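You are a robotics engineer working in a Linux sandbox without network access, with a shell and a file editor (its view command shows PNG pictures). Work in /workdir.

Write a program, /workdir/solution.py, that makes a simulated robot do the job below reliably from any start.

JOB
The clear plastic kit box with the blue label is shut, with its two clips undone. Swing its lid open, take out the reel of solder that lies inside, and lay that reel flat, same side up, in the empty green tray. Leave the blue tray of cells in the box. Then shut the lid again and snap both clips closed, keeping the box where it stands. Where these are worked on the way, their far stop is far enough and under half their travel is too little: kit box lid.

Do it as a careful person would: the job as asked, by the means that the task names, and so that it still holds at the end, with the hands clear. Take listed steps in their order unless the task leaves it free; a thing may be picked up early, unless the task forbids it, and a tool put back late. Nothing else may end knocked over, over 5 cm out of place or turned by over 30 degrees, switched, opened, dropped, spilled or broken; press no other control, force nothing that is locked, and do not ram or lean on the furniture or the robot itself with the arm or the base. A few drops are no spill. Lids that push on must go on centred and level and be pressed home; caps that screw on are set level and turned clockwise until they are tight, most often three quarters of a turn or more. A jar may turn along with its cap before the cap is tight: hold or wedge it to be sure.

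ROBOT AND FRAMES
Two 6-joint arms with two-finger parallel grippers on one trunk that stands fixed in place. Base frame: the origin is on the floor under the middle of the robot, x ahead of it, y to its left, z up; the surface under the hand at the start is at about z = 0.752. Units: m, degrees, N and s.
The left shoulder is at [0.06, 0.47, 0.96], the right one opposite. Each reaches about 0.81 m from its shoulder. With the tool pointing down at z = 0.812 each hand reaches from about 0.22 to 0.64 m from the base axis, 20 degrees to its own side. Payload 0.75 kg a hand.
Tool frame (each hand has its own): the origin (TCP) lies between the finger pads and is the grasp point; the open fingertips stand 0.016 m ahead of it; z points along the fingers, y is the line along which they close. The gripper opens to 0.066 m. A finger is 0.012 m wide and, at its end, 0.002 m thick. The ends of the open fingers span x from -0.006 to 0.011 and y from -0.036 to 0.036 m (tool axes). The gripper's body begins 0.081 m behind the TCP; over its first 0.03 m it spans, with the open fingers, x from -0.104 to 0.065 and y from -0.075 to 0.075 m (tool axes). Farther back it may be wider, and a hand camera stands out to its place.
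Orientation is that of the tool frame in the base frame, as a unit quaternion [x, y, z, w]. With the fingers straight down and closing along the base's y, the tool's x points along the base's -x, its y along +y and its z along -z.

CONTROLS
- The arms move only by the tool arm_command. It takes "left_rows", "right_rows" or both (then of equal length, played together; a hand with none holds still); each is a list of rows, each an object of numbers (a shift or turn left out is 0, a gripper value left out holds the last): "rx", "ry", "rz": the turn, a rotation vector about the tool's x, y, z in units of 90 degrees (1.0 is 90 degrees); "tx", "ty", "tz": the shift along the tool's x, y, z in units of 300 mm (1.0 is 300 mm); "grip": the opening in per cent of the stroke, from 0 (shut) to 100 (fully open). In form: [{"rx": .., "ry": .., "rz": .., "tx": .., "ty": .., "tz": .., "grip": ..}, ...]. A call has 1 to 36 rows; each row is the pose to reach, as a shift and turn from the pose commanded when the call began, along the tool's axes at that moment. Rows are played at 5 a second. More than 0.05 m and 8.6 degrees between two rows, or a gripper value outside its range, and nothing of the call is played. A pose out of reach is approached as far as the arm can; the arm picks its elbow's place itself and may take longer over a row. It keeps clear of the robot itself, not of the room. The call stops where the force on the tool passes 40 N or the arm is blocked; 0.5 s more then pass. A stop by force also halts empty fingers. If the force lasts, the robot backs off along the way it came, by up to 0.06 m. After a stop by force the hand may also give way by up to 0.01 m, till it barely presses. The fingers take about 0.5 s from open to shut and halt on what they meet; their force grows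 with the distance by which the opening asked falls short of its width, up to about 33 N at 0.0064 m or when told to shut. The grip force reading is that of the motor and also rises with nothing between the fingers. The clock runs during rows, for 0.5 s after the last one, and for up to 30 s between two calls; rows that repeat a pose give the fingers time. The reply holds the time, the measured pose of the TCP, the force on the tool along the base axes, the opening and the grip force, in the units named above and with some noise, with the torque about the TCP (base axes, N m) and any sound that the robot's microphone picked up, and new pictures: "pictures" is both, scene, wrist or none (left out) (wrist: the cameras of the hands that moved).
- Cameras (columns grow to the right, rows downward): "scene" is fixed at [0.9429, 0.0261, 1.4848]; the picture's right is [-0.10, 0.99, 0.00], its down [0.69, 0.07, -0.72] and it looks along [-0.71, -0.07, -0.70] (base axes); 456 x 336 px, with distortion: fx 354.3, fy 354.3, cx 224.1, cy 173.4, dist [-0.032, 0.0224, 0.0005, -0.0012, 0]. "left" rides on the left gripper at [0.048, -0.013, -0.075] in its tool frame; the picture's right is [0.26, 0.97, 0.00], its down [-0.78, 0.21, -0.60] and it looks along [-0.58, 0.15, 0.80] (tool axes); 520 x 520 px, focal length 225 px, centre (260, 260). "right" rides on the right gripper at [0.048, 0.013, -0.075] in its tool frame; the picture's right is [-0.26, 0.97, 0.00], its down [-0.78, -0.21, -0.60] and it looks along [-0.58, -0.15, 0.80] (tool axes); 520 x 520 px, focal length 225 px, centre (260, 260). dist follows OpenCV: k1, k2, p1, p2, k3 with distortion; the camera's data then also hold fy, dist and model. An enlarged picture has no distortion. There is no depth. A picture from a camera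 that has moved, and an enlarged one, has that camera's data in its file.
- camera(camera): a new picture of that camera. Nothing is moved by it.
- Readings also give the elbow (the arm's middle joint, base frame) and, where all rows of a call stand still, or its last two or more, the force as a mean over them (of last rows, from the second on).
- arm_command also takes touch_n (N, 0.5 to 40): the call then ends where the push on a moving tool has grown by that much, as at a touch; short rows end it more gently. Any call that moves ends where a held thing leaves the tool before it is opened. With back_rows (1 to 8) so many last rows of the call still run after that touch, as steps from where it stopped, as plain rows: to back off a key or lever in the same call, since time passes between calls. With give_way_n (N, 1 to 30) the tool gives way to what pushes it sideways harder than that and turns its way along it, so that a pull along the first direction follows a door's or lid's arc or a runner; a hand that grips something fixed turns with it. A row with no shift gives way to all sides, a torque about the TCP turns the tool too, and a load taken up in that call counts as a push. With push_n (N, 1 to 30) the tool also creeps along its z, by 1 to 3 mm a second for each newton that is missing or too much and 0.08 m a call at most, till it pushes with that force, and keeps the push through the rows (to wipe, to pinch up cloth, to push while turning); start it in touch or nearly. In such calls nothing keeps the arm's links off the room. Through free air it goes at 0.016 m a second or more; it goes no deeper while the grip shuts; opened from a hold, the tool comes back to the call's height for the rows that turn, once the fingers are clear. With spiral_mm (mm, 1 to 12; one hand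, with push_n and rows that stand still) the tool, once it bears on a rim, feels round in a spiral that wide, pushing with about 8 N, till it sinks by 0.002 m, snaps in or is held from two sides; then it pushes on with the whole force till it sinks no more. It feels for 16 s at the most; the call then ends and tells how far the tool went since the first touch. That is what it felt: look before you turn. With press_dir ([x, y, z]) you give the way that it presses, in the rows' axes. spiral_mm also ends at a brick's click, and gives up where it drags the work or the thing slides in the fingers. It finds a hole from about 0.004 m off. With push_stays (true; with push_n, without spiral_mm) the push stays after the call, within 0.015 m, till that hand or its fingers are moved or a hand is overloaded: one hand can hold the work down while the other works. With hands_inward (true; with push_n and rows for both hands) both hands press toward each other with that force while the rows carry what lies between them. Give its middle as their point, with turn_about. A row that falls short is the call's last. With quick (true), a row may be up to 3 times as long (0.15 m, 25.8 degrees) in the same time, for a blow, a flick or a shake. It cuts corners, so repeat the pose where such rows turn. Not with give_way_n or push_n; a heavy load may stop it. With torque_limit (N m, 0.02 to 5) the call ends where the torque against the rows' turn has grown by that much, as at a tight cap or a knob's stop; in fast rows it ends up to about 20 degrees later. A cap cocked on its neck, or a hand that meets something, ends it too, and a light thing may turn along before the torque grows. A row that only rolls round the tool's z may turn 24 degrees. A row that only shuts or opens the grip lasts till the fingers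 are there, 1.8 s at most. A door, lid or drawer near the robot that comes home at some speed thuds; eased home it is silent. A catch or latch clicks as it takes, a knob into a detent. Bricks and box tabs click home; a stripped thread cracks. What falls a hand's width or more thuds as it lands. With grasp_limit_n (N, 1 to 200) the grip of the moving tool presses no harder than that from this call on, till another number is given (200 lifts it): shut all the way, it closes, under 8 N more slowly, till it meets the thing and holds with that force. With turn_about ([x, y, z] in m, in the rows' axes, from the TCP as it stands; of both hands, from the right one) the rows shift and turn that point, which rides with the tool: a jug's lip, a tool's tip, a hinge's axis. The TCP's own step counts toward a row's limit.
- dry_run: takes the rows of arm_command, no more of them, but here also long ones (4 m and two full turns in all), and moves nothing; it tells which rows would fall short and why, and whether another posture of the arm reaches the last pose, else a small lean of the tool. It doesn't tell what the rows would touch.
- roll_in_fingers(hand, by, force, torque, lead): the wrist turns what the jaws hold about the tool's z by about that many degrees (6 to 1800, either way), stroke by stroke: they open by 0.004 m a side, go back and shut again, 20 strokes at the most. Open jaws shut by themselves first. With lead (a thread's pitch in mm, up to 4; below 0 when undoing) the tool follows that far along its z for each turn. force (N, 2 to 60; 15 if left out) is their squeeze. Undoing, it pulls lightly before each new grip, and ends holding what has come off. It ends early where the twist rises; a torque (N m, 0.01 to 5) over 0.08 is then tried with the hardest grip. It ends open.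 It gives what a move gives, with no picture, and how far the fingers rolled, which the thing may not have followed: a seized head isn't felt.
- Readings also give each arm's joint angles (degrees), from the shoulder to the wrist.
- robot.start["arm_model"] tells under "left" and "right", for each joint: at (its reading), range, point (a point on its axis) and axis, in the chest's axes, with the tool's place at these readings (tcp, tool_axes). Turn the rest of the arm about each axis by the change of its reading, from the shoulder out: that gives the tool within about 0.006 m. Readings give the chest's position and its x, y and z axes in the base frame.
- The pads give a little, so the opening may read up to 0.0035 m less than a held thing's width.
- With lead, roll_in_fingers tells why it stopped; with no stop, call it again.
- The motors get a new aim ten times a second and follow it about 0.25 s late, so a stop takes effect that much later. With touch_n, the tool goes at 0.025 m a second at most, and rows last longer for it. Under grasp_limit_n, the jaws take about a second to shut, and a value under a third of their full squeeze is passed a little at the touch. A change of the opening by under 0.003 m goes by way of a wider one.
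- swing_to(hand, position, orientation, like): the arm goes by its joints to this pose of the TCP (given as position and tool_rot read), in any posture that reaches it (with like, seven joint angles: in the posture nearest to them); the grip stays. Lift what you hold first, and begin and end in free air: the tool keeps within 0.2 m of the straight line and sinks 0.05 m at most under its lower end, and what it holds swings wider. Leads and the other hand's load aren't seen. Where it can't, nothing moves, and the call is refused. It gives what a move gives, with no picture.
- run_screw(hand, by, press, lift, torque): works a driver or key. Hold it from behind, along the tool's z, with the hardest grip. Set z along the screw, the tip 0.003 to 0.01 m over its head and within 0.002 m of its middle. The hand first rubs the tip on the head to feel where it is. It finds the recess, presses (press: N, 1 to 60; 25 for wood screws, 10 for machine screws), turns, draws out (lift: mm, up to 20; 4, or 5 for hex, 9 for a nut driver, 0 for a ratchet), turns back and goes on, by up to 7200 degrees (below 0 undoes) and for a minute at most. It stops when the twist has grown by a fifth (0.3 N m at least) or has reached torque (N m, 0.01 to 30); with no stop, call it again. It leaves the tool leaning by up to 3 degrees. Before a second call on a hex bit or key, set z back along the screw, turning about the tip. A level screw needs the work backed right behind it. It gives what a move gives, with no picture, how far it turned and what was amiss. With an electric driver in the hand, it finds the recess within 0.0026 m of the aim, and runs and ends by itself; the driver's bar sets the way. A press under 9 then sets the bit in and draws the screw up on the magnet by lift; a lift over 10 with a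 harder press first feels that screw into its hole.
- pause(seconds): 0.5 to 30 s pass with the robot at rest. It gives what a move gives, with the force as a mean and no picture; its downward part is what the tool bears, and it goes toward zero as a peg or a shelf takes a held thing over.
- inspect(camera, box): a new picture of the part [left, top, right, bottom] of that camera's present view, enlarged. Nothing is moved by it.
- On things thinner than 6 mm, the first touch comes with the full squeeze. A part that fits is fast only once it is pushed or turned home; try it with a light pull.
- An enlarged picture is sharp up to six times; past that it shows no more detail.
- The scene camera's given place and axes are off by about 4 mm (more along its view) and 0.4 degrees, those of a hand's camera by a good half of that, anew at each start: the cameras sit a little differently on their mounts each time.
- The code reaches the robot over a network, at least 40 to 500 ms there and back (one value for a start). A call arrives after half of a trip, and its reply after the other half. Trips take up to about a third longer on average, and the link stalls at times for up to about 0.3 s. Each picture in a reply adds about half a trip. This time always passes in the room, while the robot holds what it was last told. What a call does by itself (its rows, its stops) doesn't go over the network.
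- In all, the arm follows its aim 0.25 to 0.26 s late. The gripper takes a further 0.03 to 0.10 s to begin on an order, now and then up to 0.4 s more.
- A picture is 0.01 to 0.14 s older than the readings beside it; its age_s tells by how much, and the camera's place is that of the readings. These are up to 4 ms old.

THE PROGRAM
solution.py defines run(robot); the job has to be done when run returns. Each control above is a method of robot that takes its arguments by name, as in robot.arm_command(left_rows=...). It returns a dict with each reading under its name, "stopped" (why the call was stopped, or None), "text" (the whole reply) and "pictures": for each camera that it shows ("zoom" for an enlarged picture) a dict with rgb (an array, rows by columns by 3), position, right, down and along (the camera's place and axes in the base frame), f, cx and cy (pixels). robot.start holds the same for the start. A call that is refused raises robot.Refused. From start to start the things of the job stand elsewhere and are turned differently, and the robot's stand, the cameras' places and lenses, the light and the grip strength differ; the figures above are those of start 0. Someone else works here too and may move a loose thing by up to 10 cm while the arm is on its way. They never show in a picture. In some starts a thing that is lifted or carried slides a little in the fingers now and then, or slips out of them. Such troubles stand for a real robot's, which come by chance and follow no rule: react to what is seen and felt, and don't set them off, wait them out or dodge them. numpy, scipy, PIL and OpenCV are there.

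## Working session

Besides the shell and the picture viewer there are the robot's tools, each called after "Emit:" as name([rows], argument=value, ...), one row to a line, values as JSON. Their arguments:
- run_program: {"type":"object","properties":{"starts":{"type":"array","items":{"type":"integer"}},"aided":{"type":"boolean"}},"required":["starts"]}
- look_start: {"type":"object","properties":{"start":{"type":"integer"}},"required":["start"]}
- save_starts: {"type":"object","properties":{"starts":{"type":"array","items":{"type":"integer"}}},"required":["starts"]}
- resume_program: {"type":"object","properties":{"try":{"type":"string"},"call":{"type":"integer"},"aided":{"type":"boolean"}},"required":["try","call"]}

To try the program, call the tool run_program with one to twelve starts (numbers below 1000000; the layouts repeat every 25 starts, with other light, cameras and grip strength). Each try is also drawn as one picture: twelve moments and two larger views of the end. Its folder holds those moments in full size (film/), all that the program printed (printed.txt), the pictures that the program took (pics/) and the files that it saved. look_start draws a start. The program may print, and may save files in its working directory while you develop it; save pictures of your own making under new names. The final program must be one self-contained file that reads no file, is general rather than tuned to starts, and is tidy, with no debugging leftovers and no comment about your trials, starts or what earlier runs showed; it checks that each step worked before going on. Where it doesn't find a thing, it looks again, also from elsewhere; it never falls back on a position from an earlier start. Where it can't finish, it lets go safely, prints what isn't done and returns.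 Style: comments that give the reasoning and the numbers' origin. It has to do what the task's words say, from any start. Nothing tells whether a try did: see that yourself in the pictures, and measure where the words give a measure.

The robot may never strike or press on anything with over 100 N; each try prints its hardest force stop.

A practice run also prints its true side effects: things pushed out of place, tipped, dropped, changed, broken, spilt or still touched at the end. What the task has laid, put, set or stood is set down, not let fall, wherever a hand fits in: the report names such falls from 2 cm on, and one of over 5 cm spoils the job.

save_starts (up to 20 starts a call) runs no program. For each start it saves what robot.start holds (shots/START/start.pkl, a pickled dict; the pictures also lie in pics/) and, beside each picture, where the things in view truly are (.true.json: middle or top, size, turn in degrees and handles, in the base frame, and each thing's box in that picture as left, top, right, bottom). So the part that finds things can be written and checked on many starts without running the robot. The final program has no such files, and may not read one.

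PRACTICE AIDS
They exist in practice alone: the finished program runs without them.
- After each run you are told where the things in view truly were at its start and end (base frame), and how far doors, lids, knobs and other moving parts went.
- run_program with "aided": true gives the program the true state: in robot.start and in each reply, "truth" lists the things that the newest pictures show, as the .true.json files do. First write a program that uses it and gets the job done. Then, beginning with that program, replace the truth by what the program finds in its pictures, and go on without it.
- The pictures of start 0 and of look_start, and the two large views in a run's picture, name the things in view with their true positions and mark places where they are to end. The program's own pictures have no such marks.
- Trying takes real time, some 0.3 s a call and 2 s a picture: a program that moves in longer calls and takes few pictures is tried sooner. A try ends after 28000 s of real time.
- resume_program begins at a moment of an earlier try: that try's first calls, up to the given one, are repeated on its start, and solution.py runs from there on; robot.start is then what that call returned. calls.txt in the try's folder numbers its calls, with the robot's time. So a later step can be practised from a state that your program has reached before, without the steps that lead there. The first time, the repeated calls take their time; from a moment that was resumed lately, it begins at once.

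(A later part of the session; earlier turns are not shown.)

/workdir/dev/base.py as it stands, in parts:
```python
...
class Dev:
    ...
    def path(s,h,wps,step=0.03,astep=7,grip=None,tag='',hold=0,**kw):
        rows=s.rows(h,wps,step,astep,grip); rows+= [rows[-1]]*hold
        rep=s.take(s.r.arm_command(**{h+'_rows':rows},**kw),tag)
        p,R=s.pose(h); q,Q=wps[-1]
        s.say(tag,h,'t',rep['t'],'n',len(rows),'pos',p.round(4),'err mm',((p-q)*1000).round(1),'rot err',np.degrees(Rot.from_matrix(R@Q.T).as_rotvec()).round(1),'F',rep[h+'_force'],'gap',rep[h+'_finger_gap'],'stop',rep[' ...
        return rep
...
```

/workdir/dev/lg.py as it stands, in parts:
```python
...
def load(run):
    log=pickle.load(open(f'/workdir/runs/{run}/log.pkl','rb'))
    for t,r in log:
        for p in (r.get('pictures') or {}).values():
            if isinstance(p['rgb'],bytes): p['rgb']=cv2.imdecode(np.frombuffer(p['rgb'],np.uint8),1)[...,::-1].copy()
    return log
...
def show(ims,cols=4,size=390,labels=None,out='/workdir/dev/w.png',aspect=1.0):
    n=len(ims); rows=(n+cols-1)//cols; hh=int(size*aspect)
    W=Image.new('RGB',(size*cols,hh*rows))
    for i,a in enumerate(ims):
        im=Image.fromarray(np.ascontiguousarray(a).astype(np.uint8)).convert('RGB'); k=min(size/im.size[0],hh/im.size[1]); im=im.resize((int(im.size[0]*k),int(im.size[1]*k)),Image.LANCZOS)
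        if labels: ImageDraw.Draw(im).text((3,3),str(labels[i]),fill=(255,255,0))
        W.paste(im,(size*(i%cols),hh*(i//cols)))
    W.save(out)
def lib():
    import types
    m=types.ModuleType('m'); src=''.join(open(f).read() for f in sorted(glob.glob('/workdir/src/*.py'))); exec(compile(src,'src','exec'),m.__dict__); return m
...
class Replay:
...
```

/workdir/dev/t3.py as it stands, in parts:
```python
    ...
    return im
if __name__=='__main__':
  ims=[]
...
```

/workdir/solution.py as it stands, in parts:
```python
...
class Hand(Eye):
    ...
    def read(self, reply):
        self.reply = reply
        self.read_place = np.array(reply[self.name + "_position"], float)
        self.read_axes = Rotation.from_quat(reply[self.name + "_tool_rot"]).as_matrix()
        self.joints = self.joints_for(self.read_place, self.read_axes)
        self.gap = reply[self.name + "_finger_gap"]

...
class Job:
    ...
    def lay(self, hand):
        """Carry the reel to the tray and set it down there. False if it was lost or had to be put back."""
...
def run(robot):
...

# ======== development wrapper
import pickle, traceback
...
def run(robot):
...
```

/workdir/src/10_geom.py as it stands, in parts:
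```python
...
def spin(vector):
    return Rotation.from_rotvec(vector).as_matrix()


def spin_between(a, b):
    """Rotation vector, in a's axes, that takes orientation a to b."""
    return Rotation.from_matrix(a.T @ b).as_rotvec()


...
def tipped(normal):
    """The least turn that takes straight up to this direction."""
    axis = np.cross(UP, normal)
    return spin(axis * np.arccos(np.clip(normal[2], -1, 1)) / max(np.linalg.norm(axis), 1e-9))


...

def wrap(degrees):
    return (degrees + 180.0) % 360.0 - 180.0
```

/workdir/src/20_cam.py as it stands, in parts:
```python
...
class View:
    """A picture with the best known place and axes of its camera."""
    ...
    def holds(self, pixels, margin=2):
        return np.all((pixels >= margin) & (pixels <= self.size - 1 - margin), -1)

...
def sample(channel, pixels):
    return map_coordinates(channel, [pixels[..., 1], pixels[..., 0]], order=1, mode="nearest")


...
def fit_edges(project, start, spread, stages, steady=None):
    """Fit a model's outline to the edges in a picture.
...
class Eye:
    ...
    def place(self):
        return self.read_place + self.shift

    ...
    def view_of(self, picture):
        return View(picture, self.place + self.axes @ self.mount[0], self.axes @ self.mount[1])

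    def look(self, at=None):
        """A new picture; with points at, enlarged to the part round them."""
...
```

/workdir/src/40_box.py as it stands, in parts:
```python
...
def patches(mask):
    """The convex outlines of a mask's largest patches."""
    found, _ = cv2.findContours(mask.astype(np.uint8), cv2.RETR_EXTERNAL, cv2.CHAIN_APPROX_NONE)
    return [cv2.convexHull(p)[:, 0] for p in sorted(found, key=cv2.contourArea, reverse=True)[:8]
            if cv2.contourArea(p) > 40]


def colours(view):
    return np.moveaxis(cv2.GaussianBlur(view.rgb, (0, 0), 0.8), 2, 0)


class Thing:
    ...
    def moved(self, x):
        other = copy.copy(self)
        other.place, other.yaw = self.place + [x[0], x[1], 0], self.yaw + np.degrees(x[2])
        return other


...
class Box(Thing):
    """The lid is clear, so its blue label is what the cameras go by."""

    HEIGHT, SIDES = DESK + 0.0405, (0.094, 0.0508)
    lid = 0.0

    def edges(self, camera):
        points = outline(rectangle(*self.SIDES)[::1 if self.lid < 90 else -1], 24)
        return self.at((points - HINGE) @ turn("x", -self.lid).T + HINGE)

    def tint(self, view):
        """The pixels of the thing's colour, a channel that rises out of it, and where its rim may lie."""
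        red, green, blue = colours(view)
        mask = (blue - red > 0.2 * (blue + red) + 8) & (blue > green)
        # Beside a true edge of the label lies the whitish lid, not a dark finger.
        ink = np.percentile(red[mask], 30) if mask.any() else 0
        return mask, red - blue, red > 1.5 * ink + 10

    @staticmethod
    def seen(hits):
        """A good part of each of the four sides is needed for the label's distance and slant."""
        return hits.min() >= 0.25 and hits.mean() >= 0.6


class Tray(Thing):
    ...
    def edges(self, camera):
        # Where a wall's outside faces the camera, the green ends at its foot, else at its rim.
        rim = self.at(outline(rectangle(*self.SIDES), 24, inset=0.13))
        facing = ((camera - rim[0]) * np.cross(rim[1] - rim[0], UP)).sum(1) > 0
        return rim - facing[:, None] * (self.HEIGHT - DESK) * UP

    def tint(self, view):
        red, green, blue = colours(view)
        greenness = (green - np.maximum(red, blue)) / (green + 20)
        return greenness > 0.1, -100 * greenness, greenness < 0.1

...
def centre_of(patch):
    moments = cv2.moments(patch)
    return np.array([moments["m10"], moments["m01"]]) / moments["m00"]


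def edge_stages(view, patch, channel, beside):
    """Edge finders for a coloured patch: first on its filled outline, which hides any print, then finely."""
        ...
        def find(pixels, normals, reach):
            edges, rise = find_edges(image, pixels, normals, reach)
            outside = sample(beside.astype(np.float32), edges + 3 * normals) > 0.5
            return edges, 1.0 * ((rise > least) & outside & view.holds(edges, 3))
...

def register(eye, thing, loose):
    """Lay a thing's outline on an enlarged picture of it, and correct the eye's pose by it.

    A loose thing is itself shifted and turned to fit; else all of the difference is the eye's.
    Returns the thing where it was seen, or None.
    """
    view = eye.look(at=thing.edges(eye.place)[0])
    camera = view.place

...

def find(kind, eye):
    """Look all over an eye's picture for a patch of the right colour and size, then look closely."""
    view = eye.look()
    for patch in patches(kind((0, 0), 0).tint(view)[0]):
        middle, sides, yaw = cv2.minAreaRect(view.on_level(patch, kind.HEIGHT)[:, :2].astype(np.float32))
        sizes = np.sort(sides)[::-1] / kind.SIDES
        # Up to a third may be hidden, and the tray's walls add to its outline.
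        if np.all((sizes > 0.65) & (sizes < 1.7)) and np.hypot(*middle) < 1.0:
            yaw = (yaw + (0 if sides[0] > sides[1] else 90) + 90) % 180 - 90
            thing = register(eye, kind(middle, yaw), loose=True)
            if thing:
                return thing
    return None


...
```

View /workdir/dev/w.png

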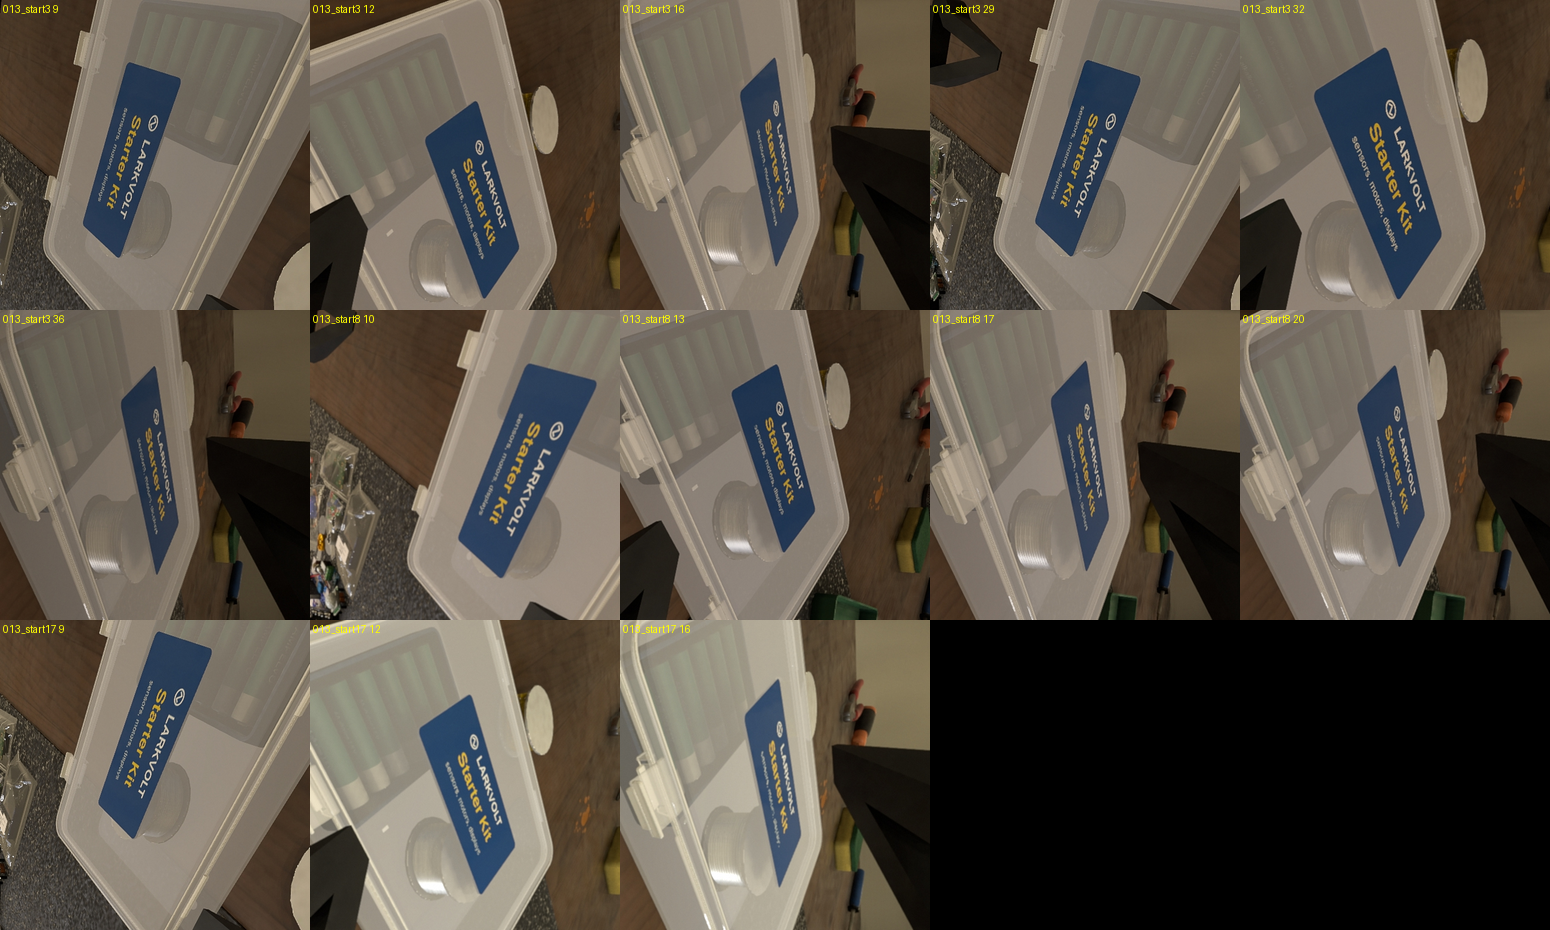

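```bash
cd /workdir; cat > dev/ds.py <<'E'
"replays the old solution to collect register cases"
import sys; sys.path.insert(0,'dev')
from lg import *
import types,copy
cases=[]
for run in('013_start3','013_start8','013_start17'):
    src=open(f'runs/{run}/solution.py').read().split('# ======== development')[0]
    m=types.ModuleType('m'); exec(src,m.__dict__)
    R=Replay(run); R.Refused=KeyError
    reg=m.register
    def spy(eye,thing,loose):
        pre=dict(shift=eye.shift.copy(),twist=eye.twist.copy(),mount=eye.mount,name=eye.name)
        out=reg(eye,thing,loose)
        rep=R.log[R.i-1][1]
        cases.append(dict(run=run,n=rep['_call'][0],kind=type(thing).__name__,place=thing.place,yaw=thing.yaw,loose=loose,read_place=eye.read_place,read_axes=eye.read_axes,pic=rep['pictures']['zoom'],ok=out is not None,**pre))
        return out
    m.register=spy
    try: m.run(R)
    except Exception as e: print(run,repr(e))
pickle.dump(cases,open('dev/cases0.pkl','wb'))
print([(c['n'],c['ok']) for c in cases])
E
python dev/ds.py; ls -la dev/cases0.pkl; python - <<'E'
import sys; sys.path.insert(0,'/workdir/dev')
from lg import *
L=pickle.load(open('/workdir/dev/lay.pkl','rb'))
for i,(b,t,yaw,ch,sh) in enumerate(L):
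    d=min(np.hypot(t[0]-0.06-ch[0],t[1]-s*0.47-ch[1]) for s in(1,-1))
    print(i,b,t,yaw,np.round(ch,3),'d %.3f'%d, end=' | ' if i%2==0 else '\n')
E
```

```text
Stopped: 'left'. Not done: open the lid, lay the reel in the tray, shut the lid, snap the clips.
Stopped: the reel isn't seen to lie flat in the tray. Not done: lay the reel in the tray, shut the lid, snap the clips.
Stopped: 'left'. Not done: lay the reel in the tray, shut the lid, snap the clips.
[(2, True), (9, True), (12, True), (16, False), (29, False), (51, False), (64, False), (2, False), (3, True), (10, True), (13, True), (17, False), (20, True), (37, True), (48, True), (59, True), (70, True), (81, True), (92, True), (2, True), (9, True), (12, True), (16, True), (33, True), (49, True), (66, False), (68, False), (78, False), (80, False)]
-rw-r--r-- 1 agent agent 18587180 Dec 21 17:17 dev/cases0.pkl
0 [0.325, 0.009] [0.532, -0.007] -178.0 [-0.    0.    0.96] d 0.661 | 1 [0.375, 0.158] [0.682, 0.203] 87.0 [0.   0.   0.96] d 0.677
2 [0.375, 0.009] [0.613, 0.089] -27.0 [-0.    0.    0.96] d 0.672 | 3 [0.375, -0.042] [0.609, -0.042] -154.0 [-0.    0.    0.96] d 0.696
4 [0.325, 0.108] [0.609, 0.189] -80.0 [-0.   -0.    0.96] d 0.617 | 5 [0.325, -0.042] [0.543, -0.021] -103.0 [-0.   -0.    0.96] d 0.659
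6 [0.325, -0.042] [0.618, -0.05] -151.0 [-0.   -0.    0.96] d 0.699 | 7 [0.375, -0.041] [0.593, -0.028] 131.0 [ 0.   -0.    0.96] d 0.692
8 [0.325, -0.092] [0.555, -0.023] -138.0 [0.   0.   0.96] d 0.667 | 9 [0.375, 0.009] [0.579, 0.035] -77.0 [-0.    0.    0.96] d 0.677
10 [0.375, 0.009] [0.571, 0.001] -48.0 [-0.    0.    0.96] d 0.694 | 11 [0.325, 0.109] [0.561, 0.154] 159.0 [-0.    0.    0.96] d 0.592
12 [0.425, 0.009] [0.629, 0.07] -170.0 [-0.    0.    0.96] d 0.696 | 13 [0.425, -0.042] [0.602, -0.103] 84.0 [-0.   -0.    0.96] d 0.655
14 [0.325, -0.091] [0.586, -0.057] -85.0 [-0.    0.    0.96] d 0.669 | 15 [0.375, -0.041] [0.562, -0.04] 157.0 [-0.   -0.    0.96] d 0.661
16 [0.325, 0.008] [0.568, 0.045] -17.0 [ 0.   -0.    0.96] d 0.662 | 17 [0.325, 0.109] [0.616, 0.161] -26.0 [-0.    0.    0.96] d 0.636
18 [0.325, 0.009] [0.601, 0.013] -73.0 [-0.    0.    0.96] d 0.708 | 19 [0.375, 0.008] [0.512, -0.142] -8.0 [-0.    0.    0.96] d 0.558
20 [0.325, 0.109] [0.663, 0.127] -29.0 [ 0.   -0.    0.96] d 0.694 | 21 [0.325, 0.009] [0.603, 0.029] -40.0 [0.   0.   0.96] d 0.700
22 [0.325, 0.009] [0.612, 0.063] 8.0 [-0.   -0.    0.96] d 0.686 | 23 [0.375, 0.009] [0.592, 0.01] -63.0 [ 0.   -0.    0.96] d 0.703
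24 [0.375, -0.091] [0.575, -0.117] 90.0 [-0.    0.    0.96] d 0.624 | 
```

```bash
cd /workdir; python - <<'E'
import sys; sys.path.insert(0,'dev')
from lg import *
for run in ('013_start3','013_start17','011_start0','011_start1'):
  for t,r in load(run):
    if '_call' in r and r['_call'][1]=='arm_command' and ('lay' in t or t=='tray'):
        n,name,kw=r['_call']
        h='left' if 'left_rows' in kw else 'right'
        print(run[-7:],n,t[-14:],len(kw[h+'_rows']),np.round(r[h+'_position'],3),r[h+'_force'],np.round(r[h+'_joint angles']).astype(int),r['stopped'] or '')
        if r['stopped']: print(r['text'][:900])
E
```

```text
_start3 95 eel/g/lay/move 15 [ 0.611 -0.053  0.838] [-26.8, -16.6, 2.0] [ 32  59   0  44  26  45 -41] 
_start3 102 eel/g/lay/move 2 [ 0.611 -0.056  0.823] [25.6, 15.7, -5.5] [ 32  59   0  48  28  41 -44] 
_start3 107 eel/g/lay/move 3 [ 0.577 -0.054  0.828] [25.1, 16.1, -6.5] [ 35  52   0  59  21  37 -39] 
_start3 112 eel/g/lay/move 4 [ 0.618 -0.04   0.841] [-29.7, -18.0, 0.2] [ 33  65   0  31  22  53 -35] 
_start3 119 eel/g/lay/move 2 [ 0.611 -0.056  0.82 ] [33.4, 19.3, -7.2] [ 32  62   0  41  24  47 -40] 
_start3 126 eel/g/lay/move 15 [0.384 0.098 0.816] [-10.0, -25.9, 2.5] [ 66  54   0  57 -28  44  52] 
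_start3 127 y/release/move 9 [0.384 0.098 0.777] [0.0, 2.4, 5.9] [ 66  58   0  58 -31  38  56] 
_start3 128 elease/set_gap 1 [0.384 0.098 0.776] [-3.7, -7.3, 0.2] [ 66  58   0  58 -31  38  56] 
_start3 129 y/release/move 6 [0.384 0.096 0.81 ] [0.1, -1.9, -8.0] [ 66  54   0  58 -29  42  53] 
_start3 148 eel/g/lay/move 11 [0.54  0.008 0.835] [-20.7, 20.5, 0.3] [45 59  0 40 -6 57 18] 
_start3 153 ay/settle/move 4 [0.547 0.017 0.81 ] [-21.8, 20.5, 1.5] [44 62  0 38 -6 57 16] 
_start3 154 y/release/move 8 [0.549 0.017 0.779] [-19.2, 18.5, 5.2] [44 65  0 38 -6 54 17] 
_start3 155 elease/set_gap 1 [0.548 0.017 0.776] [15.0, -13.4, -0.3] [44 65  0 38 -6 54 17] 
_start3 156 y/release/move 6 [0.545 0.016 0.814] [5.9, -4.4, -8.2] [45 62  0 38 -6 58 16] 
start17 64 eel/g/lay/move 16 [0.615 0.141 0.823] [-30.8, 14.7, -0.7] [ 27  62   0  34  11  68 -37] 
start17 69 ay/settle/move 22 [0.614 0.146 0.813] [-27.4, 13.0, -1.3] [ 28  61   0  39   8  65 -28] stopped in row 6 (left hand): the force on the tool passed its limit at 40 N (the readings are from after the stop); the commanded pose is now the measured one
t: 88.5
left_position: [0.6135, 0.1462, 0.8131]
left_tool_rot: [0.445, 0.882, -0.071, 0.137]
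left_force: [-27.4, 13.0, -1.3]
left_wrist_torque: [-0.07, -0.42, 0.07]
left_finger_gap: 0.0465
left_finger_force: 33.6
left_joint angles: [27.9, 60.8, 0.0, 38.9, 8.5, 64.6, -28.3]
left_elbow: [0.3159, 0.335, 1.0523]
right_position: [0.332, -0.1182, 0.9869]
right_tool_rot: [0.004, 0.919, 0.393, 0.028]
right_force: [5.5, 2.2, 3.0]
right_wrist_torque: [-0.14, 0.18, 0.3]
right_finger_gap: 0.0658
right_finger_force: 0.1
right_joint angles: [38.4, 1.1, 0.0, 115.5, 53.3, 41.6, 4.4]
right_elbow: [0.1115, -0.4325, 1.2574]
left joints allow a turn about the tool's z of: [140.0, -200.0]
chest position: [-0.0001, 0.0, 0.9599]
chest axes: [[1.0, 0.0, 0.0], [0.0, 1.0, 0.0], [0.0, 0.0, 1.0]]
stops so far: 1, the hardest at 40 N
stopped in row 6 (left hand): the force on the tool passed its limit at 40 N (the r
start17 70 ay/settle/move 19 [0.626 0.158 0.812] [-27.8, 18.9, 0.3] [ 33  64   0  33 -14  68  44] 
start17 71 ay/settle/move 2 [0.622 0.157 0.801] [-30.2, 21.8, 0.1] [ 33  65   0  33 -14  69  45] 
start17 72 y/release/move 7 [0.625 0.155 0.779] [8.5, -5.7, 4.0] [ 33  67   0  34 -14  65  46] 
start17 73 elease/set_gap 1 [0.625 0.154 0.778] [9.4, -5.0, 4.0] [ 33  67   0  34 -15  65  46] 
start17 74 y/release/move 5 [0.621 0.156 0.811] [-6.1, 3.7, -7.6] [ 33  64   0  33 -14  69  44] 
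_start0 69 tray 7 [ 0.508 -0.031  0.877] [-18.2, -16.4, -2.0] [44 44  0 62  0 49  3] 
_start0 73 tray 3 [ 0.526 -0.018  0.837] [-17.9, -17.7, 0.1] [44 52  0 54 -1 48  3] 
_start0 76 tray 5 [ 0.53  -0.009  0.806] [-18.6, -19.6, 3.7] [45 57  0 50 -1 47  3] 
_start0 79 tray 8 [ 0.532 -0.008  0.78 ] [-18.5, -17.4, 5.8] [44 60  0 50 -1 44  2] 
_start0 83 tray 1 [ 0.533 -0.008  0.778] [-19.8, -18.9, 3.5] [44 60  0 50 -1 44  2] 
_start0 84 tray 9 [ 0.522 -0.02   0.837] [10.2, 10.0, -6.1] [44 52  0 54 -1 49  3] 
_start1 69 tray 10 [0.661 0.22  0.89 ] [-23.9, 8.7, -1.8] [21 47  0 55  5 49 -5] 
_start1 73 tray 3 [0.683 0.21  0.848] [-26.7, 10.1, 1.3] [22 56  0 46  4 49 -5] 
_start1 76 tray 5 [0.692 0.205 0.818] [-30.0, 11.2, 1.4] [22 61  0 40  5 49 -5] 
_start1 79 tray 8 [0.691 0.207 0.788] [6.0, -1.7, 6.6] [22 64  0 42  4 45 -6] 
_start1 83 tray 1 [0.69  0.207 0.787] [-0.1, -0.5, 0.7] [22 64  0 42  5 45 -6] 
_start1 84 tray 9 [0.681 0.214 0.846] [16.2, -6.4, -7.3] [21 56  0 45  4 51 -5] 
```

```bash
cd /workdir; python - <<'E'
import re
def sub(f,a,b):
    s=open(f).read(); assert s.count(a)==1,(f,a,s.count(a)); open(f,'w').write(s.replace(a,b))
sub('src/10_geom.py',"""    return spin(axis * np.arccos(np.clip(normal[2], -1, 1)) / max(np.linalg.norm(axis), 1e-9))
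""","""    sine = max(np.linalg.norm(axis), 1e-12)
    return spin(axis * np.arctan2(sine, normal[2]) / sine)
""")
sub('src/10_geom.py','''

def wrap(degrees):
    return (degrees + 180.0) % 360.0 - 180.0
''','')
s=open('src/40_box.py').read()
a=s.index('def register('); b=s.index('def find(kind')
s=s[:a]+'''def register(eye, thing, loose, again=False):
    """Lay a thing's outline on an enlarged picture of it, and correct a hand's pose by it.

    A loose thing is itself shifted and turned to fit; else all of the difference is the eye's.
    again says that the hand was corrected in nearly this posture, which leaves a quarter of its doubt.
    Returns the thing where it was seen, or None.
    """
    view = eye.look(at=thing.edges(eye.place)[0])
    camera = view.place

    def project(x):
        axes = eye.read_axes @ spin(x[6:])
        view.place, view.axes = eye.read_place + x[3:6] + axes @ eye.mount[0], axes @ eye.mount[1]
        return view.pixels(thing.moved(x).edges(camera))

    known = np.r_[0, 0, 0, eye.shift, spin_between(np.eye(3), eye.twist)]
    spread = np.r_[[0.05, 0.05, 0.3] if loose else [1e-5] * 3, eye.doubt / (4 if again else 1)]
    # Three sides place a thing of known size, but it takes all four to tell a camera's slant as well.
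    sides = 4 if isinstance(eye, Hand) and not again else 3
    pixels = project(known)[0]
    expected = cv2.convexHull(np.clip(pixels, 0, view.size - 1).astype(np.float32))
    mask, channel, beside = thing.tint(view)
    for patch in patches(mask)[:2]:
        if not 0.3 < cv2.contourArea(patch) / (cv2.contourArea(expected) + 1) < 3:
            continue
        # Begin with the likeliest change that lays the outline's middle on the patch's.
        middle = pixels.mean(0) + centre_of(patch) - centre_of(expected)
        start = least_squares(lambda x: np.r_[project(x)[0].mean(0) - middle, (x - known) / spread],
                              known, x_scale=spread).x
        x, hits = fit_edges(project, start, spread, edge_stages(view, patch, channel, beside), known)
        shares = np.sort(hits.reshape(4, -1).mean(1))[-sides:]
        # A fit that needs over 3.5 times the eye's doubt belongs to something else, or the thing has moved.
        if shares[0] >= 0.25 and shares.mean() >= 0.5 and np.all(np.abs(x - known)[3:] < 3.5 * spread[3:]):
            if isinstance(eye, Hand):
                eye.shift, eye.twist = x[3:6], spin(x[6:])
            return thing.moved(x)
    return None


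'''+s[b:]
s=re.sub(r'\n    @staticmethod\n    def seen\(hits\):\n.*\n.*\n','',s)
open('src/40_box.py','w').write(s)
E
cat > dev/rc.py <<'E'
"re-run register on stored cases"
import sys; sys.path.insert(0,'/workdir/dev')
from lg import *
m=lib()
def mk(c):
    cls=m.Scene if c['name']=='scene' else m.Hand
    e=cls.__new__(cls); e.name=c['name']; e.doubt=np.repeat((0.007,0.007) if c['name']=='scene' else (0.012,0.05),3)
    for k in('shift','twist','mount','read_place','read_axes'): setattr(e,k,c[k])
    pic=c['pic']
    if isinstance(pic['rgb'],bytes): pic=dict(pic,rgb=cv2.imdecode(np.frombuffer(pic['rgb'],np.uint8),1)[...,::-1].copy())
    e.look=lambda at=None: e.view_of(pic)
    th=getattr(m,c['kind'])(c['place'],c['yaw'])
    return e,th
def draw(e,th):
    v=e.look(); im=v.rgb.astype(np.uint8).copy()
    for p in v.pixels(th.edges(v.place)[0]): cv2.circle(im,tuple(int(x) for x in np.round(p)),1,(255,0,0),-1)
    return im
if __name__=='__main__':
    for c in pickle.load(open('dev/cases0.pkl','rb')):
        e,th=mk(c); o=m.register(e,th,c['loose'])
        print(c['run'],c['n'],c['name'],c['kind'],c['ok'],o and o.place.round(4),(e.shift*1000).round(1),np.degrees(m.spin_between(np.eye(3),e.twist)).round(1))
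E
python dev/rc.py
```

```text
013_start3 2 scene Box True [ 0.3721 -0.0333  0.7925] [0. 0. 0.] [0. 0. 0.]
013_start3 9 left Box True [ 0.3721 -0.0333  0.7925] [-3.7  3.6 -7.6] [-1.5  0.5  0.3]
013_start3 12 right Box True [ 0.3721 -0.0333  0.7925] [-8.4 15.1 -4.9] [0.7 3.1 0.1]
013_start3 16 right Box False None [-8.4 15.1 -4.9] [0.7 3.1 0.1]
013_start3 29 right Box False None [-8.4 15.1 -4.9] [0.7 3.1 0.1]
013_start3 51 scene Box False None [0. 0. 0.] [0. 0. 0.]
013_start3 64 scene Box False None [0. 0. 0.] [0. 0. 0.]
013_start8 2 scene Box False None [0. 0. 0.] [0. 0. 0.]
013_start8 3 scene Box True [ 0.3251 -0.1136  0.7925] [0. 0. 0.] [0. 0. 0.]
013_start8 10 left Box True [ 0.3251 -0.1136  0.7925] [  9.8 -25.1   5.4] [ 2.7 -0.4 -0.8]
013_start8 13 right Box True [ 0.3251 -0.1136  0.7925] [  6.7 -15.8   2.9] [-1.7  2.1 -2.2]
013_start8 17 right Box False None [  6.7 -15.8   2.9] [-1.7  2.1 -2.2]
013_start8 20 right Box True [ 0.3251 -0.1136  0.7925] [  7.5 -15.5   4.7] [-2.   1.7 -2.2]
013_start8 37 scene Tray True [ 0.5688 -0.0385  0.7745] [0. 0. 0.] [0. 0. 0.]
013_start8 48 scene Tray True [ 0.5694 -0.0386  0.7745] [0. 0. 0.] [0. 0. 0.]
013_start8 59 scene Tray True [ 0.5664 -0.041   0.7745] [0. 0. 0.] [0. 0. 0.]
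013_start8 70 scene Tray True [ 0.5691 -0.039   0.7745] [0. 0. 0.] [0. 0. 0.]
013_start8 81 scene Tray True [ 0.567  -0.041   0.7745] [0. 0. 0.] [0. 0. 0.]
013_start8 92 scene Tray True [ 0.5678 -0.0389  0.7745] [0. 0. 0.] [0. 0. 0.]
013_start17 2 scene Box True [0.3307 0.1113 0.7925] [0. 0. 0.] [0. 0. 0.]
013_start17 9 left Box True [0.3307 0.1113 0.7925] [ 8.8 13.5 -2. ] [-0.2 -2.9 -1.9]
013_start17 12 right Box True [0.3307 0.1113 0.7925] [ 0.6  8.4 -3. ] [0.2 2.2 0.5]
013_start17 16 right Box True [0.3307 0.1113 0.7925] [-1.1  8.8 -1.2] [0.1 2.6 0.5]
013_start17 33 scene Tray True [0.6258 0.161  0.7745] [0. 0. 0.] [0. 0. 0.]
013_start17 49 scene Tray True [0.6258 0.16   0.7745] [0. 0. 0.] [0. 0. 0.]
013_start17 66 scene Tray False None [0. 0. 0.] [0. 0. 0.]
013_start17 68 scene Tray False None [0. 0. 0.] [0. 0. 0.]
013_start17 78 scene Tray False None [0. 0. 0.] [0. 0. 0.]
013_start17 80 scene Tray False None [0. 0. 0.] [0. 0. 0.]
```

```bash
cd /workdir; cat > dev/rd.py <<'E'
import sys; sys.path.insert(0,'/workdir/dev')
from rc import *
def stages(c,**kw):
    e,th=mk(c); ims=[]
    base=e.look().rgb.astype(np.uint8)
    fe=m.fit_edges
    def spy(project,start,spread,st,steady=None):
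        x=start
        for s in st:
            im=base.copy()
            for p in project(x)[0]: cv2.circle(im,tuple(int(v) for v in np.round(p)),2,(255,0,0),-1)
            ims.append(im)
            x,h=fe(project,x,spread,[s],steady)
        im=base.copy()
        for p,k in zip(project(x)[0],h): cv2.circle(im,tuple(int(v) for v in np.round(p)),2,(0,255,0) if k else (255,0,0),-1)
        ims.append(im); print(h.reshape(4,-1).mean(1).round(2),x.round(4))
        return x,h
    m.fit_edges=spy; m.register(e,th,c['loose'],**kw); m.fit_edges=fe
    return ims
if __name__=='__main__':
    C=pickle.load(open('dev/cases0.pkl','rb')); ims=[]
    for c in C:
        if (c['run'][9:],c['n']) in(('3',16),('8',17),('8',2),('8',59)):
            s=stages(c); ims+=[s[i] for i in (0,1,2,4,6)] if s else [mk(c)[0].look().rgb]*5
    show(ims,cols=5,size=310)
E
python dev/rd.py
```

```text
[0.12 0.21 0.21 1.  ] [ 0.      0.      0.     -0.0203 -0.0142  0.0089  0.0203  0.0091 -0.0711]
[0.   0.04 1.   0.  ] [-0.0056 -0.0002  0.0069  0.0001  0.     -0.      0.0006 -0.0002  0.0003]
[0.08 0.   0.25 1.  ] [-0.      0.     -0.      0.0072 -0.0215  0.0034 -0.0583  0.0121 -0.112 ]
[1. 1. 1. 1.] [ 0.0096 -0.0012  0.0092 -0.0002  0.      0.0087 -0.0163  0.0031 -0.0035]
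```

View /workdir/dev/w.png

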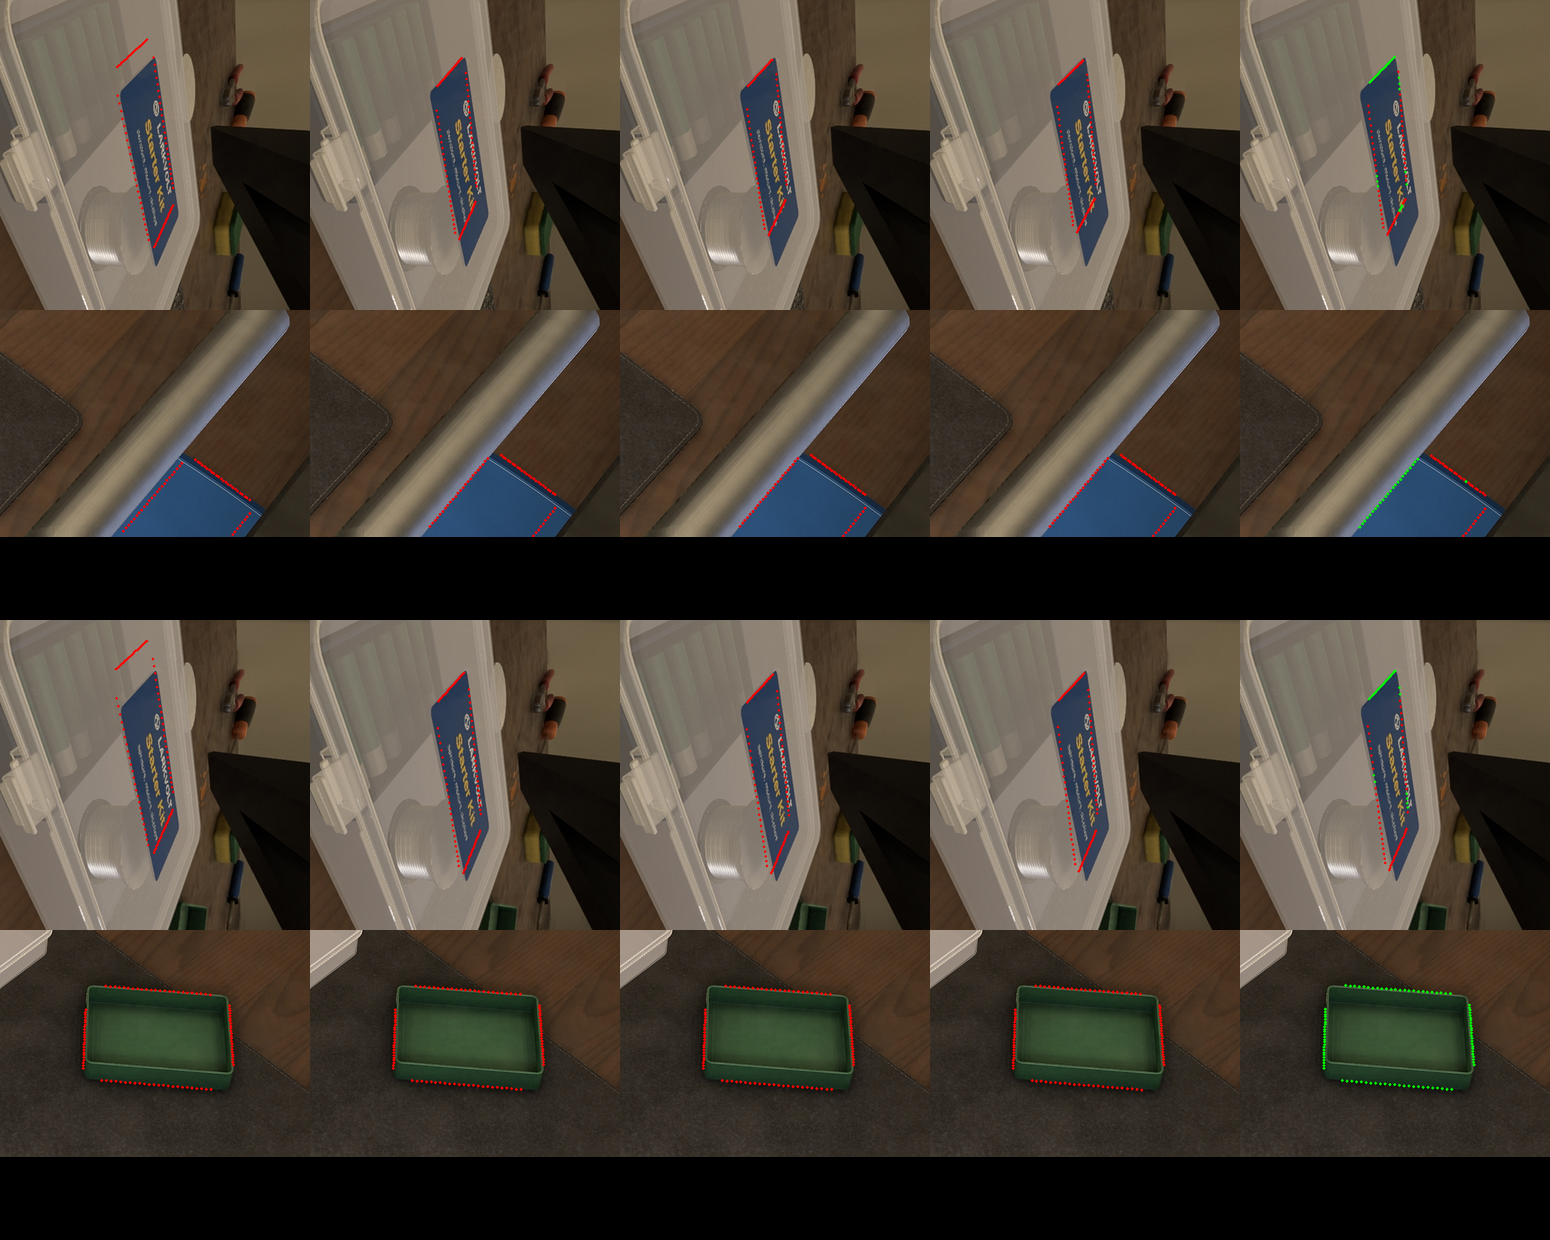

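```bash
cd /workdir; python - <<'E'
import sys; sys.path.insert(0,'/workdir/dev')
from rc import *
C=pickle.load(open('dev/cases0.pkl','rb')); ims=[]
for c in C:
    if (c['run'][9:],c['n']) in(('3',16),('8',17),('17',16),('17',2),('8',3)):
        e,th=mk(c); v=e.look(); r,g,b=m.colours(v)
        mask=th.tint(v)[0]
        q=(b-r)/(b+r+40)
        ims.append((np.dstack([mask*255]*3),np.dstack([np.clip(128+q*400,0,255)]*3)))
        print(np.percentile(q[q>0.03],[5,25,50,75,95]).round(2))
show([a for a,b in ims]+[b for a,b in ims],cols=5,size=310)
E
```

```text
[0.06 0.16 0.19 0.22 0.25]
[0.09 0.33 0.36 0.37 0.4 ]
[0.06 0.16 0.19 0.22 0.25]
[0.08 0.34 0.39 0.4  0.42]
[0.06 0.17 0.21 0.23 0.27]
```

View /workdir/dev/w.png

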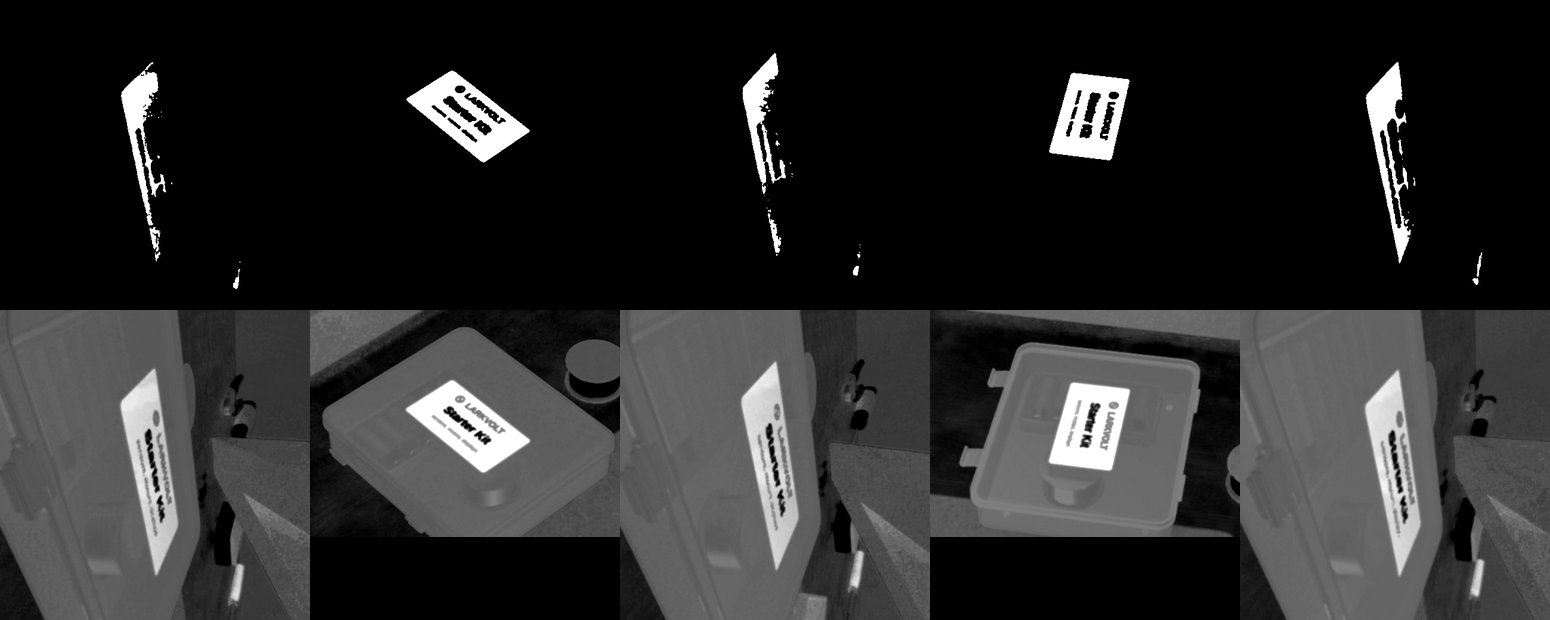

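```bash
cd /workdir; python - <<'E'
import sys; sys.path.insert(0,'/workdir/dev')
from rc import *
L=pickle.load(open('dev/lay.pkl','rb'))
out={}
for i in range(25):
    S=pickle.load(open(f'shots/{i}/start.pkl','rb'))
    for cam,p in S['pictures'].items():
        v=m.View(p); r,g,b=m.colours(v); q=(b-r)/(b+r+40)
        c=np.r_[L[i][0],0.7925]
        px=v.pixels(c+np.array([[x,y,0] for x in np.linspace(-.07,.07,15) for y in(-.06,-.05,.05,.06)]))
        pl=v.pixels(c+np.array([[x,y,0] for x in np.linspace(-.04,.04,15) for y in np.linspace(-.02,.02,9)]))
        if not v.holds(px).all(): continue
        br=np.median(m.sample(g,px))
        if br<80: continue
        out.setdefault(cam,[]).append((np.median(m.sample(q,px)),np.percentile(m.sample(q,pl),85),br))
for k,v in out.items(): print(k,len(v),np.array(v).min(0).round(2),np.array(v).max(0).round(2))
E
```

```text
scene 25 [-8.0000e-02  2.9000e-01  1.5959e+02] [4.0000e-02 4.3000e-01 2.5459e+02]
left 21 [-8.0000e-02  2.0000e-01  1.6363e+02] [-1.0000e-02  3.6000e-01  2.5441e+02]
right 14 [-9.0000e-02  2.3000e-01  1.4611e+02] [1.0000e-02 4.1000e-01 2.1893e+02]
```

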